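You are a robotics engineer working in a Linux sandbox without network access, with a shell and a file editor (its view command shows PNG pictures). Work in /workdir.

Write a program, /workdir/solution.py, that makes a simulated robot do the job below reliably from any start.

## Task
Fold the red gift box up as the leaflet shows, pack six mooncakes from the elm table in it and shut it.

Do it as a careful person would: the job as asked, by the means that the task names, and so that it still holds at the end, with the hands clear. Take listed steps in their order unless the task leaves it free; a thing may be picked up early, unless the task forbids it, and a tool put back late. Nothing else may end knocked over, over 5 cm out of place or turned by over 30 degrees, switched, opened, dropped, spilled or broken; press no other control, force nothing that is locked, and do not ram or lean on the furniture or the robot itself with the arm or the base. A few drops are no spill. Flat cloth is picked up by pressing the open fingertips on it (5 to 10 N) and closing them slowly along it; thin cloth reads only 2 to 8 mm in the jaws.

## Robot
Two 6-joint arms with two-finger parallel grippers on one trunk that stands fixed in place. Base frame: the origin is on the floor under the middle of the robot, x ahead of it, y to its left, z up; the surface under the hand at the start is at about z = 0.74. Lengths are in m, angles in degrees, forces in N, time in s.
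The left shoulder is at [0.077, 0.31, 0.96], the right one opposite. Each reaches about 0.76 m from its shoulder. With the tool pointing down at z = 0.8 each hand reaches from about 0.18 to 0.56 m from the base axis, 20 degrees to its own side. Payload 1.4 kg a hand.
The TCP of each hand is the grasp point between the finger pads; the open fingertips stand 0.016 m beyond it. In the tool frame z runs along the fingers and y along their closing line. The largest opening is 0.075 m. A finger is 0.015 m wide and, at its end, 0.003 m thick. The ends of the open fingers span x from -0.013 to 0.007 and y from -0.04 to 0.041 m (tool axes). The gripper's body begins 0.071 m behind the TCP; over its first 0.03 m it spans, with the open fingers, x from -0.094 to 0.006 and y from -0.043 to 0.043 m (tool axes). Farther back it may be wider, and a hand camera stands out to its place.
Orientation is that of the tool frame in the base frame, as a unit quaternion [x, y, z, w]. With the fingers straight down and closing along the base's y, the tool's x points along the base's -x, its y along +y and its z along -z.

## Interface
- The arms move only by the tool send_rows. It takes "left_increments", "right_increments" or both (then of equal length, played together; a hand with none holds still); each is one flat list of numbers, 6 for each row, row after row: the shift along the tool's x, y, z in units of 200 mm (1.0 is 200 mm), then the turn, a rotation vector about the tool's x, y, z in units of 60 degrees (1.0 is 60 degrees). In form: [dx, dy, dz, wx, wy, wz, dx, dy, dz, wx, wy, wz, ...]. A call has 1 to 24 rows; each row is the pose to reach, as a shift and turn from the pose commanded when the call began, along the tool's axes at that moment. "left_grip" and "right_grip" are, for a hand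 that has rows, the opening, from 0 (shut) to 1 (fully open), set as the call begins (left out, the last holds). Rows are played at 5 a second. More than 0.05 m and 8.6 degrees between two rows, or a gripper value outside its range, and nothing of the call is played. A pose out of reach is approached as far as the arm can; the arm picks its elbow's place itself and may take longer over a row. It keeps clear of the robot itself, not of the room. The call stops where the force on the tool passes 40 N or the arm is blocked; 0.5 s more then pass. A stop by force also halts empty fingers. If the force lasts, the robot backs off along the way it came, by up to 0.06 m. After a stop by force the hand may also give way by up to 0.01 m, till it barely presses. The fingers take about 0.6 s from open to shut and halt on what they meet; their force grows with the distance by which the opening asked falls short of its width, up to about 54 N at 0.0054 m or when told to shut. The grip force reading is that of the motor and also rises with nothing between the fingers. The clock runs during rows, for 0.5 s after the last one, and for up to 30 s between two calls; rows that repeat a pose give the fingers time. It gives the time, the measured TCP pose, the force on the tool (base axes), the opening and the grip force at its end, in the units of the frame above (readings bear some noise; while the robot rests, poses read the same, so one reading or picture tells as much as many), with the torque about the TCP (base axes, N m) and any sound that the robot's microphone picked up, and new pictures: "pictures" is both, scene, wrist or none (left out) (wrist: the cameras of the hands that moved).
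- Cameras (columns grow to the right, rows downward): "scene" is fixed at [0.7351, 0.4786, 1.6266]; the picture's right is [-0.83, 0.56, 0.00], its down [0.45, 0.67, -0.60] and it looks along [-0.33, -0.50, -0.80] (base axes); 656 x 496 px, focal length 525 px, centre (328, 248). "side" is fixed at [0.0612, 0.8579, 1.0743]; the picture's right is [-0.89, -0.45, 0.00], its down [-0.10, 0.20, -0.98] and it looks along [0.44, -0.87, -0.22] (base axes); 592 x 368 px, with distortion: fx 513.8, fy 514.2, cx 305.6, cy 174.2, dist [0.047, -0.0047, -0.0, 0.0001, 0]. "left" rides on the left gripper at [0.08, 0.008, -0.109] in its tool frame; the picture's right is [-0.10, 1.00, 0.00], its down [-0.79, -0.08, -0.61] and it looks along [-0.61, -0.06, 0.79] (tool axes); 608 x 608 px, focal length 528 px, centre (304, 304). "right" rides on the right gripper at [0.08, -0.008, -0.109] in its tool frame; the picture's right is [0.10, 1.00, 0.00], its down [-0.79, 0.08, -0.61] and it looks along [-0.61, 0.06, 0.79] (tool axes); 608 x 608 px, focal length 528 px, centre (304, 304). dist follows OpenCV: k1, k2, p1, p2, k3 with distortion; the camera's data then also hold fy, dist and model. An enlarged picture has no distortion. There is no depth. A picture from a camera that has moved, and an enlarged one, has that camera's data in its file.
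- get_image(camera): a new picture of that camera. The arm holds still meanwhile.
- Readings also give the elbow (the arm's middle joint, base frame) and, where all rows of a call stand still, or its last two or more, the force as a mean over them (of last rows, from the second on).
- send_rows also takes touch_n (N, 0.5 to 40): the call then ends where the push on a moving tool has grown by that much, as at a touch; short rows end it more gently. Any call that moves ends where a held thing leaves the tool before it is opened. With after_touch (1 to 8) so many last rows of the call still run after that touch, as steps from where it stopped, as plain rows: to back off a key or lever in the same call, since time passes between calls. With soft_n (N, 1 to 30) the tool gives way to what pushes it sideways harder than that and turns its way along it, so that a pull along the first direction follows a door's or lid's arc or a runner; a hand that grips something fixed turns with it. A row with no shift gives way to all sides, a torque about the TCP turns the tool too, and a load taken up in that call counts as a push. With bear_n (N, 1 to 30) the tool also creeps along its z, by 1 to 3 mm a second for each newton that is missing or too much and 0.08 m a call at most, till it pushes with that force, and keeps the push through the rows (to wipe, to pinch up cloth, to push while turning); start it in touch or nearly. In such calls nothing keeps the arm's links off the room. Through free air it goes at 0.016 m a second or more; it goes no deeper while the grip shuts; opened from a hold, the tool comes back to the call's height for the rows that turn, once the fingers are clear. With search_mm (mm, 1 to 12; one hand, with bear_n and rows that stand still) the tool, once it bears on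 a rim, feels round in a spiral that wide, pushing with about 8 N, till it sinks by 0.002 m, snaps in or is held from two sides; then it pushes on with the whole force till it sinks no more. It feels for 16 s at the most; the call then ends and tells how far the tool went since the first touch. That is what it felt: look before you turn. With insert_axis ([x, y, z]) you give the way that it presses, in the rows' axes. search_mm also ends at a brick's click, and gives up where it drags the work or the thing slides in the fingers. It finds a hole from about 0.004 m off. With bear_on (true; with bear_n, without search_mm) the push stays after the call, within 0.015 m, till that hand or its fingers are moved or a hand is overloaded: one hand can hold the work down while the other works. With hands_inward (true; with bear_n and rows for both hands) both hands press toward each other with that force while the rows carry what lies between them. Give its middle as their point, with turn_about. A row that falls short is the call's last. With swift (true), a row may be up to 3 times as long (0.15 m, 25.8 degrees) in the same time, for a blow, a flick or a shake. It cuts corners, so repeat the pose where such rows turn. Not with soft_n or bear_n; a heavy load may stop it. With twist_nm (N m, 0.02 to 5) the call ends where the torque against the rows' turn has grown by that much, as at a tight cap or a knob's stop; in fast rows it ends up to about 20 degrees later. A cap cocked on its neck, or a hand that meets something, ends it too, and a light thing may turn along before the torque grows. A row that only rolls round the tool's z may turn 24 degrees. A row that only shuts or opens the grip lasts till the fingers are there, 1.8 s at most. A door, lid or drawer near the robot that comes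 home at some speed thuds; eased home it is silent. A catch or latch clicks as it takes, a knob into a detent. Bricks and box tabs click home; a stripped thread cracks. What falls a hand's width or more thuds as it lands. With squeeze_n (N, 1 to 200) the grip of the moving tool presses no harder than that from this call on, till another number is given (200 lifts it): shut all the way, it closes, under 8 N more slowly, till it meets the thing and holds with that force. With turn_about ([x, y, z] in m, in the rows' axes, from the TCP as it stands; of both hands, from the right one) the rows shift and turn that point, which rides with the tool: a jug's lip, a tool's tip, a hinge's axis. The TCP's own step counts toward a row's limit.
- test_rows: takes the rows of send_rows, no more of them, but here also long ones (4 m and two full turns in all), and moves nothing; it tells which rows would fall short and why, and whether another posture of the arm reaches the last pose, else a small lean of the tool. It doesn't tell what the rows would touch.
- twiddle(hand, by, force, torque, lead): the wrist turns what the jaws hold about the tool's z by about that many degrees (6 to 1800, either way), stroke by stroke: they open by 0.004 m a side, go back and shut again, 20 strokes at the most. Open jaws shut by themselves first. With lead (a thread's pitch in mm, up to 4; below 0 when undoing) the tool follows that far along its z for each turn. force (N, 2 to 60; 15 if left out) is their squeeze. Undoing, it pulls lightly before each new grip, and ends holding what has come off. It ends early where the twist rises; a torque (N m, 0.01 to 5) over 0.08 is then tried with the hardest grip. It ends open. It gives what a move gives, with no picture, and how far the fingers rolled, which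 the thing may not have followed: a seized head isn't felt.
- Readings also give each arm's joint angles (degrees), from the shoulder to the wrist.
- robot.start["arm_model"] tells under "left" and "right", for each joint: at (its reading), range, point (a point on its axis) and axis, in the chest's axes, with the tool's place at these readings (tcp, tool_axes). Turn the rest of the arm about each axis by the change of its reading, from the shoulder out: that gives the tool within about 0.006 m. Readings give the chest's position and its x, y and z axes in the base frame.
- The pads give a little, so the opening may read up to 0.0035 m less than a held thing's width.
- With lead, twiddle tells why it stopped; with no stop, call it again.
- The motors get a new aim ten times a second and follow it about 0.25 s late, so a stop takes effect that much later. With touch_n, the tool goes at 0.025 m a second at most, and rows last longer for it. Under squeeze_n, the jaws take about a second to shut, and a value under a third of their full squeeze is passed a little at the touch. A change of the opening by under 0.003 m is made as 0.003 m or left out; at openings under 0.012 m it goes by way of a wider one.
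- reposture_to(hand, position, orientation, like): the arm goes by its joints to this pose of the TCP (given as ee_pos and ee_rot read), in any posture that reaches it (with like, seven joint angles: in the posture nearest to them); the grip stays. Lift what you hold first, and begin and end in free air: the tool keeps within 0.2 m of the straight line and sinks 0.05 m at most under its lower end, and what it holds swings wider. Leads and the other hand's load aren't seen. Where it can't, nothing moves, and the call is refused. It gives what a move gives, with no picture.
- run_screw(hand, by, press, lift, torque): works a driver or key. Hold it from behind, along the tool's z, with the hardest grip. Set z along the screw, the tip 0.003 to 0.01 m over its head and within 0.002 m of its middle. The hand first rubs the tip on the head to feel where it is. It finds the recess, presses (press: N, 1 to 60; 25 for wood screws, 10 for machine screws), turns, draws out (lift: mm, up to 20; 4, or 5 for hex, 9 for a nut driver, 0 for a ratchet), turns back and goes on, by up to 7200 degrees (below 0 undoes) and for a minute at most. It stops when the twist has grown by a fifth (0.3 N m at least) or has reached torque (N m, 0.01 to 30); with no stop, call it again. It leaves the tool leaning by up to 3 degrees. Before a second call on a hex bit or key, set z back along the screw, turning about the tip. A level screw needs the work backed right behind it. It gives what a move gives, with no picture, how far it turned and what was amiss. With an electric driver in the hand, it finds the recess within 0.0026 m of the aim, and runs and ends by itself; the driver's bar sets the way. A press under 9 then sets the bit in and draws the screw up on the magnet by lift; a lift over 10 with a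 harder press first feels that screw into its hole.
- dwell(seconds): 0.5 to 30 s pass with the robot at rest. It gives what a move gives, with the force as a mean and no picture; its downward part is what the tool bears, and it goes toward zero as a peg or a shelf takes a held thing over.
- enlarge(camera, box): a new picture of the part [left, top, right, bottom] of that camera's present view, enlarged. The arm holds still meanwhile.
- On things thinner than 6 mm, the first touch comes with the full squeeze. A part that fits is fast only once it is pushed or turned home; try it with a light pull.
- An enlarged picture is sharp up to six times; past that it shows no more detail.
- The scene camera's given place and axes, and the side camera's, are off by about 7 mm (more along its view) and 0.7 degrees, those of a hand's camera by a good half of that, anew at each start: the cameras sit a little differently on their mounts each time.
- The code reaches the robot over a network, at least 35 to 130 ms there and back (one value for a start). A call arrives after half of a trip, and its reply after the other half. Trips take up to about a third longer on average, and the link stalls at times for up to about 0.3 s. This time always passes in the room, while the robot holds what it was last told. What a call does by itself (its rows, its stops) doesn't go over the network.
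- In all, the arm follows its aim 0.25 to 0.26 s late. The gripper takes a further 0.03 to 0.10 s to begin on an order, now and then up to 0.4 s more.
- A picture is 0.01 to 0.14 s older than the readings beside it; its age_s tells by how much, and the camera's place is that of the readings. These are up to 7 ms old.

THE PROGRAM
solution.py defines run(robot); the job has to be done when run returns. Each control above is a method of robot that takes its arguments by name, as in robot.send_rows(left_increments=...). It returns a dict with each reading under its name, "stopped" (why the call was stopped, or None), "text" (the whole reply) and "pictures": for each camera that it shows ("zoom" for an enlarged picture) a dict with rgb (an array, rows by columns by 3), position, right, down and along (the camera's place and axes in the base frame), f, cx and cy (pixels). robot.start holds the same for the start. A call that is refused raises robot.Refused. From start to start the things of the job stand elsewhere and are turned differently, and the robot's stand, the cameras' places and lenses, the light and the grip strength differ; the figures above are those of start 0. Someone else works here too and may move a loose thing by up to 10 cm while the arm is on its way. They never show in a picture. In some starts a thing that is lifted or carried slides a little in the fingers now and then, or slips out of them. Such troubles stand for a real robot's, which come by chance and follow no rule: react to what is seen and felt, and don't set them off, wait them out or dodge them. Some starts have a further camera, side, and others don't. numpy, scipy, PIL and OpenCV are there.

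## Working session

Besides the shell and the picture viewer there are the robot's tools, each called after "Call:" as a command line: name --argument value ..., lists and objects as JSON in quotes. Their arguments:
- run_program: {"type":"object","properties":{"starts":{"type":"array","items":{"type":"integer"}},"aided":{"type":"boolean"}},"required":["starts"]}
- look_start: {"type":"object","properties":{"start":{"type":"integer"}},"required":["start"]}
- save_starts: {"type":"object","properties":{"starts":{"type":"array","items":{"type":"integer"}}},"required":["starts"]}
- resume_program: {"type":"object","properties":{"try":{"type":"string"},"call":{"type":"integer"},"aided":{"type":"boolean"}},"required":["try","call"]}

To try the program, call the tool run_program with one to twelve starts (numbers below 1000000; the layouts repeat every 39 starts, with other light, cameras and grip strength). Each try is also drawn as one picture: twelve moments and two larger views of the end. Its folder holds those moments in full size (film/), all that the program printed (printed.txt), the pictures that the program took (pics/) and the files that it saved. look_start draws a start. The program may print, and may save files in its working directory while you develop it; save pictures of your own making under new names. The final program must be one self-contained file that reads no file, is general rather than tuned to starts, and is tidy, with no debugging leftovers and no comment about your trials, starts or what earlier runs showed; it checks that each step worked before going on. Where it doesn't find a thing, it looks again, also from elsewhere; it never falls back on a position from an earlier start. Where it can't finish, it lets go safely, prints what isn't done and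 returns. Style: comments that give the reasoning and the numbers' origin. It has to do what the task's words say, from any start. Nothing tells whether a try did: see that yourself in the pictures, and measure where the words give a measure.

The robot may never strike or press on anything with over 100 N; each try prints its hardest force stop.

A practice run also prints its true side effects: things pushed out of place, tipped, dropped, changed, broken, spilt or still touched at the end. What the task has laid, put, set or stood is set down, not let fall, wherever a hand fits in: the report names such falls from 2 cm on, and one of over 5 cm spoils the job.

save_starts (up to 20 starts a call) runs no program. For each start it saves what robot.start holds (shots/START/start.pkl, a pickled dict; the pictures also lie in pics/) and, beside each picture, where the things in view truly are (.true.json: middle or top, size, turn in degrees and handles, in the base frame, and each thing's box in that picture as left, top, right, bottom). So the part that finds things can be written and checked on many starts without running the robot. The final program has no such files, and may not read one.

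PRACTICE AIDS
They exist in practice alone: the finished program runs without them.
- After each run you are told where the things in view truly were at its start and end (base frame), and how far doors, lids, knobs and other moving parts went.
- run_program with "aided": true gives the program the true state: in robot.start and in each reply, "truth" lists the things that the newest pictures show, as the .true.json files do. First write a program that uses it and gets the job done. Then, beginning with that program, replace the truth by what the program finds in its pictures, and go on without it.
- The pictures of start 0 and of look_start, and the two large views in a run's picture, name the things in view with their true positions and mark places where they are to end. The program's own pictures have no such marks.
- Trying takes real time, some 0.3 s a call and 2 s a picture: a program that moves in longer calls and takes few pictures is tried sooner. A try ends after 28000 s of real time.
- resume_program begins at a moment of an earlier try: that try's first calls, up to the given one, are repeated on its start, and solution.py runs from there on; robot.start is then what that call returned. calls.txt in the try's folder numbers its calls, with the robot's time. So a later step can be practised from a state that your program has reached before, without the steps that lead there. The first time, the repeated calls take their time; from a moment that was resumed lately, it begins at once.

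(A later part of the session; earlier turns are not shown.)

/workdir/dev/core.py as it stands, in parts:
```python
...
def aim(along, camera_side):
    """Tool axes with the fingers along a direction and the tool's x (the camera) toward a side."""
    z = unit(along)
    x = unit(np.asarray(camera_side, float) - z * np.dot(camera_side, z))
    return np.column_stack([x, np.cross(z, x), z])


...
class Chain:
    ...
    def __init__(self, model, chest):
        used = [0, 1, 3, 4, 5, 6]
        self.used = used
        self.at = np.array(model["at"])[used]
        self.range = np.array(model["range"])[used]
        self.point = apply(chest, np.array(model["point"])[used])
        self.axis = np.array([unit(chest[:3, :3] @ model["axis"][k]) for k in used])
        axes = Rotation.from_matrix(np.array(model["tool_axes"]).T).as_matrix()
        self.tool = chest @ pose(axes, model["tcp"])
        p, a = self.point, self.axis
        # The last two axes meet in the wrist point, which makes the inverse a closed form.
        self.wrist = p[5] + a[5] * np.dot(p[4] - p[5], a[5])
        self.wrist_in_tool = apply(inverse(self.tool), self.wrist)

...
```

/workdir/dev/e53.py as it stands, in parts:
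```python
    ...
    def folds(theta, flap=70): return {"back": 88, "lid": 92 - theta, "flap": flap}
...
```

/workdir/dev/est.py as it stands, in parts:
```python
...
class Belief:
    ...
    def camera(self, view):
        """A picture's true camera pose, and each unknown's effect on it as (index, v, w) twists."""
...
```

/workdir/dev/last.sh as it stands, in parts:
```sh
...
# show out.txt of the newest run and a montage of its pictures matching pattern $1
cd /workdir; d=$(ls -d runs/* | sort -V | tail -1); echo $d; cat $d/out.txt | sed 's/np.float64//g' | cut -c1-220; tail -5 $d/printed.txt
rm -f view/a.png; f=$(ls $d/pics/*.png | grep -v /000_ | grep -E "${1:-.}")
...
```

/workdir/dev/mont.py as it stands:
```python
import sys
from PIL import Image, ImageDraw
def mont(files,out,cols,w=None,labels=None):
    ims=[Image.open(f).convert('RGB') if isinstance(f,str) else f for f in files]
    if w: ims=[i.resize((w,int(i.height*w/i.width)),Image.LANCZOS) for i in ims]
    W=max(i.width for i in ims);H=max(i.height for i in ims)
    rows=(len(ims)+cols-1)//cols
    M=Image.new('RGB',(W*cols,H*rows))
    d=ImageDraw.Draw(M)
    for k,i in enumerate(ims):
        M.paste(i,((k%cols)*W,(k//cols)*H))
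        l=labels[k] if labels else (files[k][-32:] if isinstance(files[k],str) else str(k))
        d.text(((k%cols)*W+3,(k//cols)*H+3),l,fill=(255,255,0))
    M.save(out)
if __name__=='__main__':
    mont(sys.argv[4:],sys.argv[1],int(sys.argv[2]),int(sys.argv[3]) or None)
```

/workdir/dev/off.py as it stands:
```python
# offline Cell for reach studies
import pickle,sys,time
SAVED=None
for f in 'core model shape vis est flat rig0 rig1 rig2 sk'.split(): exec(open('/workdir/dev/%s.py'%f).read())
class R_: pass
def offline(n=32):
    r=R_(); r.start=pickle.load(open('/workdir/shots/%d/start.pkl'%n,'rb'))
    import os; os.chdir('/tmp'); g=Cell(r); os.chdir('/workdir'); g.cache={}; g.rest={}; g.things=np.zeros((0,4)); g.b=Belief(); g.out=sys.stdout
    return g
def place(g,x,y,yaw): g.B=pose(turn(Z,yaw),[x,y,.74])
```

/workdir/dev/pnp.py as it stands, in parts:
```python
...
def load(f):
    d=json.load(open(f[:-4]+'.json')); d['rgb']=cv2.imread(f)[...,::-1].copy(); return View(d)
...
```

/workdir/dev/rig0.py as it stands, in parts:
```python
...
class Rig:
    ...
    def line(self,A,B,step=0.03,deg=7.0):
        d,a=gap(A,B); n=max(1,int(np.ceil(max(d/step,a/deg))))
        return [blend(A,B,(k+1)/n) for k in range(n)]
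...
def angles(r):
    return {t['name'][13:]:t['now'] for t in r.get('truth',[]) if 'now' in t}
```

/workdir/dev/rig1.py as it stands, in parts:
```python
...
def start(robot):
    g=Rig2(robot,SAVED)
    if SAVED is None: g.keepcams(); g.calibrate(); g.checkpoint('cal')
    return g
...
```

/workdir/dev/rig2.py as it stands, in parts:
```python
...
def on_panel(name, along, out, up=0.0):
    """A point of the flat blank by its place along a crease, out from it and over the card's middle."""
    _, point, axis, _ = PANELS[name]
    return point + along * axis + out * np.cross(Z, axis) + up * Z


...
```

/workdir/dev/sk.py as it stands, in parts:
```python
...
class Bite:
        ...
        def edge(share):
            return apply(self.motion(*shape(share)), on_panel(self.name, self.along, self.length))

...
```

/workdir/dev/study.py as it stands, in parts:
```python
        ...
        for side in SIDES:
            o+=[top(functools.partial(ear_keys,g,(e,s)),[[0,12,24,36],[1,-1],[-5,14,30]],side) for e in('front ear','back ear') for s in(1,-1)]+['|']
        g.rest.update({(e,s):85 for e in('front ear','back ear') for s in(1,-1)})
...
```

```bash
cd /workdir && for r in 070 073 079 080; do echo "== $r"; cat runs/${r}_*/out.txt | sed 's/np.float64//g; s/  */ /g; s/lbe=[0-9-]* //; s/rbe=[0-9-]* //;s/lfe=[0-9-]* //; s/rfe=[0-9-]* //; s/ls=[0-9]* //; s/rs=[0-9]* //' | cut -c1-130 | grep -v checkpoint | head -32; done
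```

```text
== 070
130 sync [0.432, 0.048] -170 fw=23 wt=60 iw=3 llw=1 lbe=76
130 [((0.38), 'left', [0, -1]), ((0.06), 'left', [20, -1]), ((-0.22), 'left', [35, -1]), ((-0.57), 'left', [-20, -1])] ((0.34), ('
130 0.3781 ((0.37811860734308944), 'left', [0, -1]) ((0.710515161515184), 'right', [(0, 0.05), 30, 60, 180])
133 hold r err [4, 3, -5] F [0, 0, -21] w 60 0 box [0, -1] 0 (0, 0) fw=23 iw=3 wt=60
134 beside l err [-1, -2, 0] F [0, 1, 0] w 45 0 box [0, -1] 0 (0, 0) fw=23 iw=3 wt=60
135 roof 2 l err [0, -2, 0] F [0, 1, -1] w 45 0 box [0, -1] 0 (0, 0) fw=28 iw=3 wt=60
136 roof 3 l err [0, -1, -1] F [0, 1, 0] w 45 0 box [0, -1] 0 (0, 0) fw=43 iw=3 wt=75
137 roof 4 l err [-1, 1, 2] F [0, 2, -1] w 45 0 box [0, -1] 0 (0, 0) fw=52 iw=5 wt=86
138 roof 5 l err [-1, -2, 0] F [0, 6, -1] w 45 2 box [0, -1] 0 (0, 0) fw=63 iw=5 wt=80
139 roof 6 l err [-1, -3, 0] F [0, 8, -1] w 45 2 box [0, -1] 0 (0, 0) fw=82 iw=3 wt=62
140 move l err [-1, 0, 1] F [0, 3, -2] w 45 0 box [0, 0] 0 (0, 0) fw=92 iw=7 wt=64
141 roof 7 l err [-1, 0, 1] F [0, 3, -2] w 45 0 box [0, 0] 0 (0, 0) fw=92 iw=6 wt=65
142 move l err [-1, -2, 5] F [0, 4, -9] w 45 0 box [0, 0] 0 (0, 0) fw=92 iw=14 wt=67
143 roof 8 l err [-1, 0, 4] F [0, 3, -8] w 42 0 box [0, 0] 0 (0, 0) fw=91 iw=12 wt=73
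146 move l err [0, -1, -8] F [0, 0, -8] w 42 1 box [0, 0] 0 (0, 0) fw=91 iw=19 wt=97
147 roof 9 l err [0, -1, -8] F [0, 0, -8] w 39 4 box [0, 0] 0 (0, 0) fw=91 iw=20 wt=98
148 STOPPED stopped in row 2 (left hand): the held thing left the tool; the commanded pose is now the measured one
149 move l err [0, -2, -17] F [1, -1, -4] w 38 2 box [-1, -1] 0 (1, 0) fw=90 iw=35 wt=99
150 roof 10 l err [2, -5, -20] F [0, 0, -3] w 34 4 box [1, -3] 0 (2, 1) fw=90 iw=42 wt=99
151 move l err [3, -2, -14] F [0, -1, -2] w 34 3 box [1, -3] 0 (0, 0) fw=90 iw=43 wt=98
152 STOPPED stopped in row 2 (left hand): the held thing left the tool; the commanded pose is now the measured one
153 roof 11 l err [2, -3, -13] F [0, -1, -2] w 25 6 box [1, 0] 0 (0, 0) fw=89 iw=58 wt=98
154 move l err [3, 1, -10] F [0, -1, -2] w 25 8 box [1, -1] 0 (1, 0) fw=89 iw=58 wt=98
155 STOPPED stopped in row 3 (left hand): the held thing left the tool; the commanded pose is now the measured one
156 roof 12 l err [1, 0, -9] F [0, -1, -2] w 18 0 box [0, 6] 0 (1, 0) fw=89 iw=106 wt=70
157 move l err [0, 2, -8] F [0, -1, -2] w 18 0 box [0, 6] 0 (1, 0) fw=89 iw=106 wt=70
158 roof 13 l err [1, 2, -8] F [0, -1, -2] w 12 5 box [0, 5] 0 (0, 0) fw=90 iw=106 wt=70
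159 squeezed l err [1, 1, -8] F [0, 0, -3] w 8 60 box [0, 4] 0 (1, 0) fw=90 iw=112 wt=68
160 eased l err [2, -1, -5] F [0, 0, 2] w 8 60 box [2, 3] 0 (3, 1) fw=90 iw=112 wt=68
161 open l err [2, -2, -3] F [0, 0, 1] w 40 5 box [0, 10] 1 (1, 0) fw=54 iw=73 wt=43
162 up l err [1, -1, -5] F [0, 0, 2] w 41 6 box [-2, 8] 1 (54, 11) fw=45 iw=71 wt=44
164 sync [0.329, 0.299] -163 fw=37 wt=37 iw=66 llw=1 lbe=75
== 073
165 sync [0.433, 0.041] -170 fw=90 wt=70 iw=108 llw=1 lbe=76
165 [0.0006, -0.0781, 0.0028]
166 up l err [1, -1, -3] F [0, 0, 1] w 30 0 box [0, 0] 0 (1, 0) fw=90 iw=107 wt=70
167 clamp l err [0, 0, 0] F [0, 0, 0] w 9 12 box [-1, 1] 1 (2, 0) fw=90 iw=110 wt=70
168 push 6 l err [0, -1, -2] F [0, 0, -5] w 9 12 box [-1, 1] 1 (1, 0) fw=90 iw=108 wt=72
169 push 12 l err [-1, -1, -4] F [0, 0, -10] w 9 13 box [-1, 1] 1 (0, 0) fw=90 iw=101 wt=79
170 heard click, click
170 push 18 l err [-1, -2, -6] F [0, 0, -16] w 9 13 box [-1, 1] 1 (0, 0) fw=90 iw=100 wt=80
171 push 24 l err [-1, -2, -25] F [0, -1, -14] w 9 10 box [-2, 1] 0 (0, 0) fw=90 iw=99 wt=82
172 open l err [0, 0, 2] F [0, 0, -1] w 14 0 box [-2, 0] 1 (1, 0) fw=89 iw=97 wt=82
173 open l err [-1, 0, 0] F [0, 0, 0] w 30 0 box [-2, 0] 1 (1, 0) fw=89 iw=97 wt=82
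173 real 53 cpu 2
== 079
182 sync [0.428, 0.059] 157 fw=89 wt=80 iw=98 llw=1 lbe=75
182 [0.53, 0.563]
184 hold r err [0, -6, -2] F [-1, 5, -12] w 60 0 box [1, -5] -1 (1, 0) fw=89 iw=98 llw=1 wt=80
184 0.53 (0.53, 'left', [0, 1, 94.0]) ((2.18), ('joints', 4))
187 pinch l err [-2, -4, 2] F [0, 1, -1] w 2 60 box [1, -5] 0 (2, 1) bw=1 llw=1 rs=89
188 turned l err [1, -7, 2] F [0, 2, -2] w 2 60 box [1, -5] 0 (1, 0) iw=98 llw=1 rs=88
192 off l err [-1, -4, -3] F [0, 1, 1] w 22 0 box [1, -5] 0 (1, 0) llw=1 rs=89
192 0.563 (0.563, 'left', [24, 1, 75.4]) ((1.47), ('joints', 4))
195 pinch l err [4, -4, 2] F [-1, 1, -1] w 2 60 box [1, -5] 0 (4, 3) bw=3 llw=1 rbe=87
196 turned l err [3, -6, 5] F [0, 2, -2] w 2 60 box [1, -5] 0 (2, 1) bw=-4 fw=89 llw=1 lid=3 wt=80
200 off l err [-1, -1, -2] F [0, 0, 1] w 22 0 box [1, -5] -1 (1, 0) llw=1 wt=80
204 sync [0.429, 0.064] 156 fw=89 wt=80 iw=98 llw=1 lbe=85
204 [((0.83), 'right', [14, -0.04, -30, 1]), ((0.82), 'right', [22, -0.04, -30, 1]), ((0.26), 'right', [14, 0, -30, 1]), ((0.25), 
204 0.5855 ((0.8251513559517832), 'right', [14, -0.04, -30, 1]) (1.2, 'left', [(0, 0.02), 30, -60, 0])
206 hold l err [6, 0, -4] F [0, 0, -25] w 60 0 box [0, 0] 0 (0, 0) fw=89 wt=80
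208 landed r err [-2, -2, 1] F [0, -1, -6] w 70 0 box [0, 0] 0 (0, 0) fw=89 wt=80
209 touch r err [-1, 6, 0] F [1, -6, -5] w 70 3 box [0, 0] 0 (0, 0) fw=89 wt=80
210 lift r err [-2, -3, -7] F [0, -3, 5] w 61 2 box [-1, 0] 1 (0, 0) bw=1 fw=89 lid=2 wt=80
211 lift r err [-4, -5, -4] F [5, -1, 11] w 61 2 box [-1, 0] 1 (0, 0) bw=3 fw=89 lid=3 wt=80
212 lift r err [-3, -4, -4] F [4, -2, 9] w 45 2 box [-1, -1] 1 (0, 0) bw=5 fw=89 lid=5 wt=80
213 lift r err [-4, -5, -4] F [4, -2, 6] w 30 1 box [-1, -1] 1 (0, 0) bw=14 fw=89 lf=2 wt=80
214 lift r err [4, -5, -13] F [3, 1, 6] w 20 0 box [-1, -1] 1 (0, 0) bw=18 fw=89 lf=2 wt=80
215 lift r err [4, -7, -5] F [1, 0, 2] w 20 1 box [-1, -1] 1 (0, 0) bw=15 fw=89 lid=40 lf=2 wt=80
216 pinch r err [3, -6, -5] F [1, 1, 3] w 2 60 box [-1, -1] 1 (0, 0) bw=13 fw=89 lid=42 lf=20 wt=80
217 upright r err [2, -3, 0] F [0, 1, 12] w 2 60 box [-1, -1] 1 (0, 0) bw=64 fw=89 wt=80
219 eased r err [0, -3, -5] F [3, 6, 7] w 2 60 box [-1, 0] 1 (0, 0) bw=34 fw=89 lf=2 wt=80
223 sync [0.43, 0.064] 157 lid=42 bw=31 lf=3 fw=89 wt=80 iw=98 llw=1 lbe=88
223 [((-0.83), [80, 1, 0, 31.0], (0.035)), ((-0.83), [80, 1, 0, 21.0], (0.036)), ((-0.83), [80, 1, 25, 31.0], (0.035)), ((-0.83), 
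225 round r err [0, 0, -2] F [0, 1, 1] w 30 0 box [0, 0] 0 (0, 0) bw=31 fw=89 iw=98 llw=1 wt=80
226 pinch r err [0, 0, -5] F [0, 1, 2] w 0 46 box [0, 0] 0 (0, 0) bw=31 fw=89 iw=98 llw=1 wt=80
227 turned r err [-1, -2, -7] F [1, 1, 3] w 0 46 box [0, 0] 0 (0, 0) bw=31 fw=89 iw=98 llw=1 wt=80
229 eased r err [0, -3, -3] F [0, 0, 1] w 0 46 box [0, 0] 0 (0, 0) bw=31 fw=89 iw=98 llw=1 wt=80
== 080
222 sync [0.43, 0.064] 157 lid=22 bw=31 lf=3 fw=89 wt=80 iw=98 llw=1 lbe=88
222 [((0.03), [65, 1, 0, 31.0], (0.069)), ((0.03), [65, 1, 0, 21.0], (0.074)), ((0.03), [65, 1, 0, 41.0], (0.036)), ((0.16), [65, 
224 round r err [1, 1, -9] F [0, 1, 2] w 30 0 box [0, 0] 0 (0, 0) bw=31 fw=89 iw=98 llw=1 wt=80
225 pinch r err [1, -2, -6] F [0, 2, 2] w 2 60 box [0, 0] 0 (0, 0) bw=30 fw=89 iw=98 wt=80
226 turned r err [5, -5, -6] F [0, 2, 3] w 2 60 box [0, 0] 0 (0, 0) bw=20 fw=89 iw=98 llw=146 lid=34 lf=-1 wt=80
228 eased r err [1, -7, -1] F [0, 1, 1] w 2 60 box [0, 0] 0 (0, 0) bw=28 fw=89 iw=98 llw=87 wt=80
230 off r err [2, -4, -7] F [0, 1, 3] w 22 0 box [0, 0] 0 (0, 0) bw=28 fw=89 iw=98 llw=87 wt=80
231 sync [0.43, 0.064] 157 lid=22 bw=28 fw=89 wt=80 iw=98 llw=87 lbe=88
231 [((0.53), [65, -1, 50, 18.2], (0.079)), ((0.53), [65, -1, 50, 28.2], (0.074)), ((0.42), [55, -1, 50, 18.2], (0.064)), ((0.42),
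233 round r err [0, 0, -5] F [2, 2, 4] w 45 0 box [0, 0] 0 (0, 0) bw=28 fw=89 iw=98 wt=80
234 pinch r err [2, -2, -4] F [1, 1, 3] w 2 60 box [0, 0] 0 (0, 0) bw=25 fw=89 iw=98 rlw=49 wt=80
235 turned r err [-1, -3, -5] F [-1, 3, 4] w 2 60 box [0, 0] 0 (0, 0) bw=19 fw=89 iw=98 lid=17 lf=2 rlw=143 wt=80
237 eased r err [2, -3, -6] F [0, 2, 5] w 2 60 box [1, 0] 0 (0, 0) bw=20 fw=89 iw=98 rlw=87 wt=80
239 off r err [0, -1, -8] F [0, 1, 5] w 22 0 box [1, 0] 0 (0, 0) bw=20 fw=89 iw=98 rlw=86 wt=80
240 sync [0.429, 0.064] 157 rlw=86 lid=23 bw=20 lf=2 fw=89 wt=80 iw=98 llw=87 lbe=88
240 [((0.48), [10, -0.04, -20, 1], (0.058)), ((0.24), [10, 0, -20, 1], (0.046)), ((0.07), [20, -0.04, -35, 1], (0.017)), ((0.07), 
242 round r err [-5, 12, -7] F [0, -5, -3] w 30 2 box [0, -2] 0 (0, 0) fw=89 iw=98 lf=11 wt=80
243 pinch r err [-7, 10, -5] F [0, -4, -2] w 0 44 box [0, -4] 1 (0, 0) fw=89 iw=98 lf=14 wt=80
244 turned r err [2, 5, -8] F [0, 0, 1] w 0 44 box [1, -9] 3 (0, 0) bw=1 fw=89 iw=98 lid=9 lf=10 wt=80
246 eased r err [2, -2, -7] F [0, 0, 3] w 0 44 box [1, -9] 3 (0, 0) bw=5 fw=89 iw=98 wt=80
249 sync [0.432, 0.073] 160 rlw=86 lid=22 bw=5 lf=10 fw=89 wt=80 iw=98 llw=87 lbe=87
249 [((0.99), [0, 1], (0.015)), ((-0.02), [20, 1], (0.016)), ((-0.27), [-20, 1], (0.002)), ((-0.75), [35, 1], (0.016))] ((0.9), ('
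251 under r err [2, -3, -5] F [0, 6, 4] w 0 45 box [0, 0] 0 (0, 0) bw=11 fw=89 iw=98 lid=15 lf=10 wt=80
252 push r err [1, 0, -11] F [0, 7, 5] w 0 46 box [0, 0] 0 (0, 0) bw=37 fw=89 iw=98 lid=28 lf=10 wt=80
252 push l err [6, -1, -4] F [0, 0, -25] w 60 0 box [0, 0] 0 (0, 0) bw=37 fw=89 iw=98 lid=28 lf=10 wt=80
253 push r err [1, -1, -5] F [0, 2, 2] w 0 46 box [-1, 0] 0 (0, 0) bw=57 fw=89 iw=98 lid=37 lf=10 wt=80
253 push l err [6, 0, -4] F [0, 1, -25] w 60 1 box [-1, 0] 0 (0, 0) bw=57 fw=89 iw=98 lid=37 lf=10 wt=80
254 push r err [2, 2, -7] F [0, -1, 1] w 0 46 box [-1, 0] 0 (0, 0) bw=64 fw=89 iw=98 lid=32 wt=80
254 push l err [6, 2, -4] F [0, 2, -25] w 60 0 box [-1, 0] 0 (0, 0) bw=64 fw=89 iw=98 lid=32 wt=80
255 push r err [-1, -10, 10] F [0, -3, -1] w 0 46 box [-1, 0] 0 (0, 0) bw=82 fw=89 iw=98 lid=4 wt=80
255 push l err [6, 3, -3] F [0, 4, -25] w 60 0 box [-1, 0] 0 (0, 0) bw=82 fw=89 iw=98 lid=4 wt=80
256 push r err [-1, -6, 14] F [-1, -9, -4] w 0 46 box [-1, 0] 0 (0, 0) bw=91 fw=89 iw=98 lid=-10 wt=80
```

```bash
mkdir -p /workdir/src && cd /workdir/src && cat > 1_math.py <<'E'
"""Fold the red gift box as its leaflet shows, pack six mooncakes in it and shut it.

The cameras track a model of the carton (its pose and all its creases). The program looks, picks
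the first step of the leaflet that isn't done, does it and looks again, so a step that failed or
came undone is simply done anew. Lengths are in m, angles in degrees and forces in N, unless a
name or a comment says otherwise.
"""
import copy
import functools
import itertools

import cv2
import numpy as np
from scipy import ndimage
from scipy.spatial.distance import cdist
from scipy.spatial.transform import Rotation

X, Y, Z = np.eye(3)
NONE = np.zeros(3)
MM = 0.001
SIDES = ("left", "right")
TABLE = 0.74


class Trouble(Exception):
    """A step can't go on as planned."""


# ------------------------------------------------------------------------------------------------
# Geometry. Poses are 4 x 4 matrices; most helpers also take whole arrays of them.

def length(v):
    return np.sqrt((np.asarray(v) ** 2).sum(-1))


def unit(v):
    return np.asarray(v, float) / np.maximum(length(v), 1e-12)[..., None]


def cross(a, b):
    a, b = np.asarray(a), np.asarray(b)
    return a[..., [1, 2, 0]] * b[..., [2, 0, 1]] - a[..., [2, 0, 1]] * b[..., [1, 2, 0]]


def pose(rotation=np.eye(3), position=NONE):
    T = np.zeros(np.broadcast_shapes(np.shape(rotation)[:-2], np.shape(position)[:-1]) + (4, 4))
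    T[..., :3, :3], T[..., :3, 3], T[..., 3, 3] = rotation, position, 1
    return T


def shift(position):
    return pose(position=position)


def rotate(T, vectors):
    return (T[..., :3, :3] @ np.asarray(vectors, float)[..., None])[..., 0]


def apply(T, points):
    """Each pose moves the point that broadcasting pairs it with."""
    if T.ndim == 2:
        return np.asarray(points, float) @ T[:3, :3].T + T[:3, 3]
    return rotate(T, points) + T[..., :3, 3]


def spread(T, points):
    """Each pose moves all the points."""
    return points @ T[..., :3, :3].swapaxes(-1, -2) + T[..., None, :3, 3]


def inverse(T):
    back = T[..., :3, :3].swapaxes(-1, -2)
    return pose(back, -rotate(back, T[..., :3, 3]))


def hinge(point, axis):
    """The generator of turns about a line."""
    A = np.zeros((4, 4))
    A[:3, :3] = cross(np.eye(3), unit(axis))
    A[:3, 3] = -A[:3, :3] @ point
    return A


def spin(A, degrees):
    """Rodrigues' formula for a generator."""
    angle = np.radians(degrees)[..., None, None]
    return np.eye(A.shape[-1]) + np.sin(angle) * A + (1 - np.cos(angle)) * (A @ A)


def turn(axis, degrees):
    return spin(cross(np.eye(3), unit(axis)), degrees)


def nudge(six):
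    """A small motion: a shift and a rotation vector in radians."""
    return pose(turn(six[3:], np.degrees(length(six[3:]))), six[:3])


def rotvec(T):
    return Rotation.from_matrix(T[..., :3, :3]).as_rotvec()


def on_table(x, y, yaw):
    return pose(turn(Z, yaw), np.stack(np.broadcast_arrays(x, y, TABLE), -1))


def yaw_of(T):
    return np.degrees(np.arctan2(T[..., 1, 0], T[..., 0, 0]))


def blend(A, B, share):
    """Part of the way between two poses on the table."""
    return on_table(*(A[..., k, 3] + share * (B[..., k, 3] - A[..., k, 3]) for k in (0, 1)),
                    yaw_of(A) + share * yaw_of(inverse(A) @ B))


def heading(azimuth, tilt=90):
    """A direction by its azimuth and its tilt from straight down."""
    a, t = np.radians([azimuth, tilt])
    return np.array([np.cos(a) * np.sin(t), np.sin(a) * np.sin(t), -np.cos(t)])


def aim(along, camera_side):
    """Tool axes with the fingers along a direction and the tool's x (the camera) toward a side."""
    z = unit(along)
    x = unit(camera_side - z * np.dot(camera_side, z))
    return np.column_stack([x, cross(z, x), z])


def angle_about(a, b, axis):
    return np.degrees(np.arctan2(cross(a, b) @ axis, (a * b).sum(-1) - (a @ axis) * (b @ axis)))


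def grid(*ranges):
    return np.array(list(itertools.product(*ranges)), float)


class Chain:
    """The six joints of an arm, from robot.start["arm_model"], whose third entry never moves."""

    USED = [0, 1, 3, 4, 5, 6]

    def __init__(self, model, chest):
        self.at, self.range, point, axis = (np.array(model[key])[self.USED]
                                            for key in ("at", "range", "point", "axis"))
        self.point, self.axis = p, a = apply(chest, point), unit(rotate(chest, axis))
        self.hinges = [hinge(*line) for line in zip(p, a)]
        self.tool = chest @ pose(Rotation.from_matrix(np.transpose(model["tool_axes"])).as_matrix(), model["tcp"])
        # The last two axes meet in the wrist point, which makes the inverse a closed form.
        self.wrist = p[5] + a[5] * np.dot(p[4] - p[5], a[5])
        self.wrist_in_tool = apply(inverse(self.tool), self.wrist)

    def forward(self, q):
        """The tool's pose, and a point on each joint's axis with its direction."""
        steps = [spin(A, q[..., j] - self.at[j]) for j, A in enumerate(self.hinges)]
        frames = np.stack(list(itertools.accumulate(steps, np.matmul)), -3)
        return frames[..., 5, :, :] @ self.tool, apply(frames, self.point), rotate(frames, self.axis)

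    def joints(self, T):
        """Joint angles (elbow up) for a tool pose; NaN beyond the arm's length."""
        p, a, n = self.point, self.axis, self.axis[1]
        pan = angle_about(self.wrist - p[0], apply(T, self.wrist_in_tool) - p[0], a[0])
        T = spin(self.hinges[0], -pan) @ T
        pitch = angle_about(self.wrist - p[3], T[..., :3, 2], n)
        reach = apply(T, self.wrist_in_tool) - turn(n, pitch) @ (self.wrist - p[3]) - p[1]
        upper, fore = p[2] - p[1], p[3] - p[2]
        lu, lf, d = (length(cross(v, n)) for v in (upper, fore, reach))
        bend = (d * d - lu * lu - lf * lf) / (2 * lu * lf)
        elbow = np.degrees(np.arccos(np.where(abs(bend) <= 1, bend, np.nan))) - angle_about(upper, fore, n)
        shoulder = angle_about(upper + turn(n, elbow) @ fore, reach, n)
        R = turn(n, -pitch) @ T[..., :3, :3]
        lean = angle_about(self.tool[:3, 2], R[..., 2], a[4])
        roll = angle_about(self.tool[:3, 0], rotate(turn(a[4], -lean), R[..., 0]), a[5])
        q = np.stack([pan, shoulder, elbow * np.sign(a[2] @ n),
                      (pitch - shoulder - elbow) * np.sign(a[3] @ n), lean, roll], -1)
        middle = self.range.mean(1)
        return (self.at + q - middle + 180) % 360 - 180 + middle

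    def weight_torques(self, q):
        """What each joint carries (N m), for link masses that are usual in so light an arm."""
        T, p, a = self.forward(q)
        centres = np.concatenate([(p[..., 1:4, :] + p[..., 2:5, :]) / 2,
                                  spread(T, np.array([self.wrist_in_tool, [-0.044, 0, -0.09]]))], -2)
        weights = -9.81 * np.outer([1.5, 1.0, 0.5, 0.4, 0.75], Z)
        moments = (cross(centres[..., None, :, :] - p[..., None, :], weights) * a[..., None, :]).sum(-1)
        return np.triu(moments, -1).sum(-1)
E
cat > 2_carton.py <<'E'


# ------------------------------------------------------------------------------------------------
# The carton. Box frame: the origin is on the table under the middle of the floor panel, y points
# to the lid, z up; +x is the "near" side. The outlines are the die line in mm, measured on
# pictures of the flat blank. Creases lie in the card's middle plane.

CARD = 2.7 * MM
NEAR, FAR = 1, -1
CAKE_RADIUS, CAKE_HEIGHT = 24 * MM, 26 * MM


def die_line():
    """name: (parent, point on the crease, axis that folds the panel up, outline anticlockwise)."""
    def mirrored(*half):
        return list(half) + [(-x, y) for x, y in half[::-1]]

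    panels = {
        "floor": (None, (0, 0), X, mirrored((96.4, -74.1), (96.4, 74.2))),
        "front": ("floor", (0, -74.1), -X, mirrored((97.9, -115.2), (97.9, -74.1))),
        "rim": ("front", (0, -115.2), -X, mirrored((94.1, -121.9), (94.1, -115.2))),
        "inner": ("rim", (0, -121.9), -X, mirrored((90.9, -162), (94.1, -121.9))),
        "back": ("floor", (0, 74.2), X, mirrored((96.4, 74.2), (96.4, 115.2))),
        "lid": ("back", (0, 115.2), X, mirrored((92.5, 115.2), (92.5, 253.1))),
        "flap": ("lid", (0, 253.1), X, mirrored((87, 253.1), (75.5, 285.6))),
    }
    halves = {
        "side": ("floor", (96.4, 0), -Y, [(96.4, -70.7), (137.5, -70.7), (137.5, 70.7), (96.4, 70.7)]),
        "front ear": ("side", (118, -70.7), -X,
                      [(100, -70.7), (100, -124.8), (125.7, -124.8), (135.6, -104.8), (135.6, -70.7)]),
        "back ear": ("side", (118, 70.7), X,
                     [(100, 70.7), (135.6, 70.7), (135.6, 98.9), (125.6, 118.8), (100, 118.8)]),
        "wing": ("lid", (92.2, 184), -Y, [(92.2, 121.1), (96.9, 122.1), (101.9, 124.4), (110.7, 132.9),
                                          (117.9, 143.5), (125, 157.4), (125, 233.5), (92.2, 245.9)]),
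    }
    for (name, (parent, (x, y), axis, outline)), s in itertools.product(halves.items(), (NEAR, FAR)):
        panels[name, s] = ((parent, s) if parent in halves else parent, (s * x, y), axis * [1, s, 1],
                           [(s * a, b) for a, b in outline[::s]])
    return {name: (parent, np.array([x * MM, y * MM, CARD / 2]), axis, np.array(outline) * MM)
            for name, (parent, (x, y), axis, outline) in panels.items()}


def lineage(name):
    """The creases between a panel and the floor, its own first."""
    return [] if name == "floor" else [name] + lineage(PANELS[name][0])


def borders(outline):
    """The corners of an outline, each with the step to the next and that edge's outward normal."""
    steps = np.roll(outline, -1, 0) - outline
    return outline, steps, unit(steps[:, ::-1] * [1, -1])


def half_planes(outline):
    """An outline as eight half planes (normal x, normal y, offset)."""
    corners, _, normals = borders(outline)
    return np.resize(np.column_stack([normals, (normals * corners).sum(1)]), (8, 3))


PANELS = die_line()
NAMES = list(PANELS)
CREASES = NAMES[1:]
HINGES = {name: hinge(*PANELS[name][1:3]) for name in CREASES}
HALF_PLANES = np.array([half_planes(panel[3]) for panel in PANELS.values()])
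CARRIES = np.array([[crease in lineage(name) for name in NAMES] for crease in CREASES])


def fold(angles):
    """Each panel's motion from its place in the flat blank, for the creases' angles in their order."""
    motions = np.zeros(angles.shape[:-1] + (len(NAMES), 4, 4)) + np.eye(4)
    for k, name in enumerate(CREASES):
        parent = motions[..., NAMES.index(PANELS[name][0]), :, :]
        motions[..., k + 1, :, :] = parent @ spin(HINGES[name], angles[..., k])
    return motions


def motion_of(name, folds):
    return functools.reduce(np.matmul, [spin(HINGES[c], folds.get(c, 0.0)) for c in lineage(name)[::-1]])


def on_panel(name, along, out, up=0.0):
    """A point of the flat blank by its place along a crease, out from it and over the card's middle."""
    _, point, axis, _ = PANELS[name]
    return point + along * axis + out * cross(Z, axis) + up * Z


def beside(local):
    """How far points lie outside the outlines; the points are given in each panel's own frame."""
    planes = HALF_PLANES.astype(local.dtype)
    return (planes[..., :2] @ local[..., :2].swapaxes(-1, -2) - planes[..., 2:]).max(-2)


def panel_rims(spacing=5 * MM):
    """Points round each panel: place, outward normal, panel number, and whether the card is cut there."""
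    rows = [(*(corner + share * step), *normal, number)
            for number, panel in enumerate(PANELS.values()) for corner, step, normal in zip(*borders(panel[3]))
            for count in [int(length(step) / spacing)] for share in (np.arange(count) + 0.5) / max(count, 1)]
    rows = np.array(rows)
    at, out = (np.column_stack([rows[:, k:k + 2], 0 * rows[:, 0]]) for k in (0, 2))
    # The two tabs stand 2.9 mm proud of the inner wall's free edge.
    at[(at[:, 1] < -161 * MM) & (abs(abs(at[:, 0]) - 53 * MM) < 17 * MM), 1] -= 2.9 * MM
    cut = beside(np.tile(at + 1.5 * MM * out, (len(NAMES), 1, 1))).min(0) > 0
    return at + CARD / 2 * Z, out, rows[:, 4].astype(int), cut


RIM_AT, RIM_OUT, RIM_PANEL, RIM_CUT = panel_rims()
E
cat > 3_body.py <<'E'


# ------------------------------------------------------------------------------------------------
# The robot's shape as balls (x, y, z, radius), for choosing poses that touch nothing and for
# masking the arms in pictures. The sizes are the task's, filled in from pictures of the gripper.

TIP = shift(16 * MM * Z)                          # the fingertips' middle in the tool frame
JAWS = 75 * MM
STIFFNESS = np.array([80, 80, 80, 10, 10, 10.0])  # N m per radian that a joint lags its command


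def finger_balls():
    """One finger in the tip frame, its inner face at y = 0: a wedge that widens away from the camera."""
    balls = []
    for back in (2, 7, 13, 20, 28, 37, 47, 58, 70):
        radius = np.interp(back, [0, 26, 70], [1.5, 3.8, 11])
        heel = np.interp(back, [0, 46, 61, 70], [-6, -40, -55, -88]) + radius
        count = 2 + int((6 - radius - heel) / (radius + 5))
        balls += [(x, radius, -back, radius) for x in np.linspace(6 - radius, heel, count)]
    return np.array(balls) * MM


FINGER = finger_balls()
HAND = np.vstack([FINGER, FINGER * [1, -1, 1, 1],
                  MM * grid((-80, -56, -32, -8), (-30, -10, 10, 30), [-96], [15]),  # the palm
                  MM * grid([-44], [0], (-125, -150, -180), [32]),                  # its motor
                  MM * np.array([(10, 0, -160, 12), (36, 0, -152, 12), (62, 0, -144, 12),
                                 (90, 0, -136, 22)])])                              # the camera
JAW_OF = np.repeat([1, -1, 0], [len(FINGER), len(FINGER), len(HAND) - 2 * len(FINGER)])
FINGER_END = (JAW_OF != 0) & (HAND[:, 2] > -22 * MM)
ARM_RADII = np.array([0.032] * 3 + [0.04] * 9)
# Enough of a hand's and an arm's balls for a first choice among many poses.
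COARSE = np.r_[0, 12, 20, 26, 31, 35, 36, 48, 56, 62, 67, 71, 72, 75, 84, 87:len(HAND) + len(ARM_RADII)]
RADII = np.r_[HAND[:, 3], ARM_RADII]


def hand_centres(T, width):
    return spread(T, HAND[:, :3] + np.multiply.outer(width, np.outer(JAW_OF / 2, Y)))


def body_centres(chain, q, width):
    """The hand, the wrist's motor, the forearm and the upper arm."""
    T, p, a = chain.forward(q)
    p, a, wrist = np.moveaxis(p, -2, 0), a[..., 4, :], apply(T, chain.wrist_in_tool)
    arm = ([wrist + 0.035 * a, wrist + 0.068 * a, (wrist + 0.05 * a + p[3]) / 2]
           + [p[3] + (p[2] - p[3]) * u for u in (0, 0.2, 0.4, 0.6, 0.8, 1)]
           + [p[2] + (p[1] - p[2]) * u for u in (0.25, 0.5, 0.75)])
    return np.concatenate([hand_centres(T @ TIP, width), np.stack(arm, -2)], -2)


def between(a, b):
    """The gap between two arms, each given by the centres of its balls in any number of poses."""
    a, b = (centres[..., COARSE, :].reshape(-1, 3) for centres in (a, b))
    return (cdist(a, b) - np.resize(RADII[COARSE], len(a))[:, None] - np.resize(RADII[COARSE], len(b))).min()


def from_trunk(centres):
    """The distance from the beam and the arms' feet, as wide as the robot's own check takes them."""
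    x, y, z = np.moveaxis(centres, -1, 0)
    beam = np.hypot(np.maximum(x - 0.162, 0), np.maximum(abs(z - 0.8165) - 0.0415, 0))
    feet = np.sqrt((x - 0.06) ** 2 + (abs(y) - 0.3) ** 2 + np.maximum(z - 0.96, 0) ** 2) - 0.07
    return np.minimum(beam, feet)


def from_panels(motions, centres):
    """The distance of each centre from each panel."""
    local = spread(inverse(motions), centres[..., None, :, :]).astype(np.float32)
    return np.hypot(np.maximum(beside(local), 0), np.maximum(abs(local[..., 2] - CARD / 2) - CARD / 2, 0))
E
cd /workdir && cat src/[123]*.py > /tmp/t.py && cat >> /tmp/t.py <<'E'
import pickle,time
s=pickle.load(open('shots/4/start.pkl','rb'))
chest=pose(np.array(s['chest axes']).T,s['chest position'])
for side in SIDES:
    c=Chain(s['arm_model'][side],chest)
    q=np.random.default_rng(0).uniform([-60,-20,30,-60,40,-110],[60,80,150,80,140,110],(30000,6))
    t=time.time(); T,p,a=c.forward(q); t1=time.time(); q2=c.joints(T); t2=time.time(); b=body_centres(c,q[:3000],np.zeros(3000)); t3=time.time()
    print(np.nanpercentile(abs(q2-q).max(1),[50,80,90]),t1-t,t2-t1,t3-t2,b.shape,c.joints(T[0]),q[0],c.weight_torques(q[0]),c.weight_torques(q[:2]))
print(len(RIM_AT),RIM_CUT.sum(),len(HAND),len(COARSE),FINGER_END.sum())
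t=time.time(); m=fold(np.zeros((500,14))); d=from_panels(m,b[:500]); print(d.shape,time.time()-t)
E
python3 /tmp/t.py; python3 - <<'E'
exec(open('/workdir/dev/core.py').read())
import pickle
s=pickle.load(open('/workdir/shots/4/start.pkl','rb'))
chest=pose(np.array(s['chest axes']).T,s['chest position'])
q=np.random.default_rng(0).uniform([-60,-20,30,-60,40,-110],[60,80,150,80,140,110],(30000,6))
print(Chain(s['arm_model']['right'],chest).weight_torques(q[0]))
E
```

```text
[0.03825392 0.04097419 0.04414787] 0.2197115421295166 0.08434772491455078 0.032766103744506836 (3000, 107, 3) [ 16.43625807   6.95890373  34.9509964  -57.67087855 121.3265188
  90.8209444 ] [ 16.43540248   6.97867138  34.91682287 -57.68613103 121.32702392
  90.806227  ] [ 0.00000000e+00  3.07890596e+00  2.00630182e+00 -5.00849001e-01
  2.80830428e-01  1.80919372e-04] [[ 0.00000000e+00  3.07890596e+00  2.00630182e+00 -5.00849001e-01
   2.80830428e-01  1.80919372e-04]
 [ 0.00000000e+00  9.96175806e+00  2.93276384e+00 -8.66828161e-01
  -2.28827537e-01 -3.47206500e-04]]
[0.02685479 0.02994169 0.03269933] 0.12234187126159668 0.06474900245666504 0.030671119689941406 (3000, 107, 3) [ 16.42880576   6.95814975  34.9545883  -57.67818926 121.32852594
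  90.82474444] [ 16.43540248   6.97867138  34.91682287 -57.68613103 121.32702392
  90.806227  ] [ 0.00000000e+00  3.07595951e+00  2.00671785e+00 -5.01357915e-01
  2.80625185e-01  4.21339369e-04] [[ 0.00000000e+00  3.07595951e+00  2.00671785e+00 -5.01357915e-01
   2.80625185e-01  4.21339369e-04]
 [ 0.00000000e+00  9.95994444e+00  2.93233208e+00 -8.66986459e-01
  -2.28574831e-01 -1.05521891e-04]]
1065 360 95 35 28
(500, 15, 107) 0.10897684097290039
[ 0.00000000e+00  3.07595951e+00  2.00671785e+00 -5.01357915e-01
  2.80625185e-01  4.21339369e-04]
```

```bash
cd /workdir && cat src/[123]*.py > /tmp/base.py && cat > /tmp/t.py <<'E'
exec(open('/tmp/base.py').read())
import pickle,json,glob
def proj(p,P):
    R=np.column_stack([p['right'],p['down'],p['along']]); l=(np.array(P)-p['position'])@R
    return p['f']*l[...,:2]/l[...,2:]+[p['cx']-.5,p['cy']-.5]
for n in range(0,39,2):
    s=pickle.load(open('shots/%d/start.pkl'%n,'rb')); p=s['pictures']['scene']; t=json.load(open('shots/%d/pics/000_scene.true.json'%n))['things']
    c=np.log(cv2.GaussianBlur(p['rgb'].astype(np.float32),(0,0),.8)+6)
    red=c[...,0]+c[...,2]-2*c[...,1]; warm=c[...,0]-c[...,2]
    b=[x for x in t if x['name']=='red gift box'][0]; B=on_table(*b['centre'][:2],b['yaw'])
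    def st(P):
        u=proj(p,P).round().astype(int); u=u[(u>=0).all(1)&(u[:,0]<656)&(u[:,1]<496)]
        return ' '.join('%5.2f'%v for v in [*np.percentile(red[u[:,1],u[:,0]],[15,50,85]),*np.percentile(warm[u[:,1],u[:,0]],[15,50,85]),np.median(c[u[:,1],u[:,0],0])])
    card=apply(B,grid(np.linspace(-.08,.08,9),np.linspace(-.05,.2,9),[0]))
    wood=apply(B,grid([-.155],np.linspace(-.1,.2,29),[0]))
    cake=np.vstack([np.array(x['centre'])+grid(np.linspace(-.012,.012,5),np.linspace(-.012,.012,5),[0]) for x in t if x['name']=='mooncake'])
    print(n,'card',st(card),'| wood',st(wood),'| cake',st(cake))
E
python3 /tmp/t.py
```

```text
0 card  0.73  0.77  0.80  0.81  0.85  0.90  4.89 | wood -0.11 -0.11 -0.09  0.46  0.48  0.51  4.93 | cake -0.21 -0.08  0.05  0.71  0.90  1.10  4.79
2 card  0.75  0.78  0.81  0.93  0.96  1.00  4.82 | wood -0.08 -0.07 -0.05  0.53  0.54  0.56  4.81 | cake -0.31 -0.00  0.06  0.70  0.89  1.32  4.62
4 card  0.76  0.80  0.84  0.85  0.89  0.94  4.68 | wood -0.07 -0.05 -0.02  0.43  0.47  0.53  4.93 | cake -0.09  0.03  0.11  0.65  0.80  1.06  4.52
6 card  0.71  0.75  0.79  0.96  1.01  1.06  4.92 | wood -0.13 -0.11 -0.10  0.63  0.66  0.69  4.99 | cake -0.69 -0.42 -0.08  0.92  1.47  1.69  4.49
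8 card  0.80  0.83  0.87  0.91  0.96  1.00  4.77 | wood -0.04 -0.03 -0.02  0.59  0.61  0.64  4.82 | cake -0.38 -0.15  0.06  0.75  1.17  1.45  4.57
10 card  0.68  0.74  0.79  0.80  0.87  0.91  4.80 | wood -0.11 -0.09 -0.08  0.42  0.44  0.48  4.81 | cake -0.64 -0.40 -0.06  0.82  1.34  1.53  4.30
12 card  0.76  0.80  0.83  0.78  0.83  0.88  4.61 | wood -0.09 -0.08 -0.06  0.46  0.48  0.51  4.66 | cake -0.19 -0.07  0.04  0.71  0.91  1.07  4.51
14 card  0.77  0.79  0.83  0.80  0.85  0.88  4.73 | wood -0.10 -0.08  0.02  0.07  0.49  0.53  4.73 | cake -0.38 -0.19 -0.02  0.87  1.07  1.27  4.55
16 card  0.71  0.76  0.80  0.75  0.80  0.84  4.68 | wood -0.14 -0.13 -0.11  0.48  0.51  0.53  4.80 | cake -0.10 -0.03  0.03 -0.19  0.54  0.94  4.51
18 card  0.79  0.83  0.86  0.76  0.80  0.85  4.72 | wood -0.06 -0.05 -0.05  0.44  0.47  0.49  4.74 | cake -0.07  0.03  0.10 -0.11  0.80  1.02  4.50
20 card  0.69  0.73  0.77  0.70  0.73  0.79  4.74 | wood -0.15 -0.14 -0.13  0.38  0.41  0.44  4.72 | cake -0.16 -0.14 -0.08  0.39  0.43  0.74  4.61
22 card  0.69  0.77  0.81  0.89  0.98  1.02  4.67 | wood -0.14 -0.12 -0.11  0.61  0.63  0.67  4.78 | cake -0.40 -0.03  0.03  0.06  0.97  1.42  4.49
24 card  0.73  0.77  0.81  0.94  0.99  1.02  4.70 | wood -0.12 -0.10 -0.09  0.62  0.66  0.69  4.65 | cake -0.25 -0.02  0.05  0.07  0.83  1.26  4.41
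26 card  0.77  0.81  0.86  0.85  0.90  0.93  4.79 | wood -0.08 -0.06 -0.05  0.52  0.54  0.55  4.84 | cake -0.24 -0.09 -0.01  0.75  1.01  1.19  4.69
28 card  0.74  0.79  0.83  0.87  0.92  0.97  4.76 | wood -0.11 -0.10 -0.08  0.56  0.59  0.62  4.96 | cake -0.16 -0.07 -0.00  0.87  1.05  1.19  4.76
30 card  0.68  0.73  0.75  0.85  0.91  0.97  4.76 | wood -0.14 -0.11 -0.10  0.51  0.53  0.65  4.73 | cake -0.15 -0.11 -0.03  0.02  0.60  1.03  4.50
32 card  0.71  0.74  0.77  0.74  0.79  0.82  4.68 | wood -0.14 -0.13 -0.12  0.40  0.43  0.44  4.76 | cake -0.17 -0.13 -0.09  0.44  0.80  0.96  4.53
34 card  0.72  0.75  0.78  1.02  1.07  1.11  4.86 | wood -0.13 -0.12 -0.09  0.66  0.69  0.71  4.94 | cake -0.23 -0.08  0.03  0.77  1.05  1.37  4.63
36 card  0.74  0.78  0.80  0.96  1.01  1.05  4.96 | wood -0.12 -0.11 -0.02  0.27  0.67  0.70  4.96 | cake -0.34 -0.13  0.01  0.13  1.19  1.42  4.72
38 card  0.72  0.75  0.78  0.78  0.82  0.87  4.72 | wood -0.14 -0.12 -0.06  0.26  0.49  0.53  4.85 | cake -0.03  0.00  0.04 -0.14  0.54  0.82  4.39
```

```bash
cd /workdir && cat > /tmp/t.py <<'E'
import pickle,numpy as np,cv2,sys
sys.path.insert(0,'dev')
from mont import mont
from PIL import Image
ims=[]
for n,k in ((4,3),(23,17),(30,8),(35,20),(36,5),(37,22)):
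    d=pickle.load(open('runs/088_start%d/data.pkl'%n,'rb'))['data'][k]; ims.append(d['pic']['rgb'])
out=[Image.fromarray(i) for i in ims]
for i in ims:
    c=np.log(cv2.GaussianBlur(i.astype(np.float32),(0,0),.8)+6); red=c[...,0]+c[...,2]-2*c[...,1]
    out.append(Image.fromarray(cv2.applyColorMap(np.clip((red+.5)*128,0,255).astype(np.uint8),cv2.COLORMAP_JET)[...,::-1].copy()))
mont(out,'view/a.png',6,330)
E
python3 /tmp/t.py
```

```text
(no output)
```

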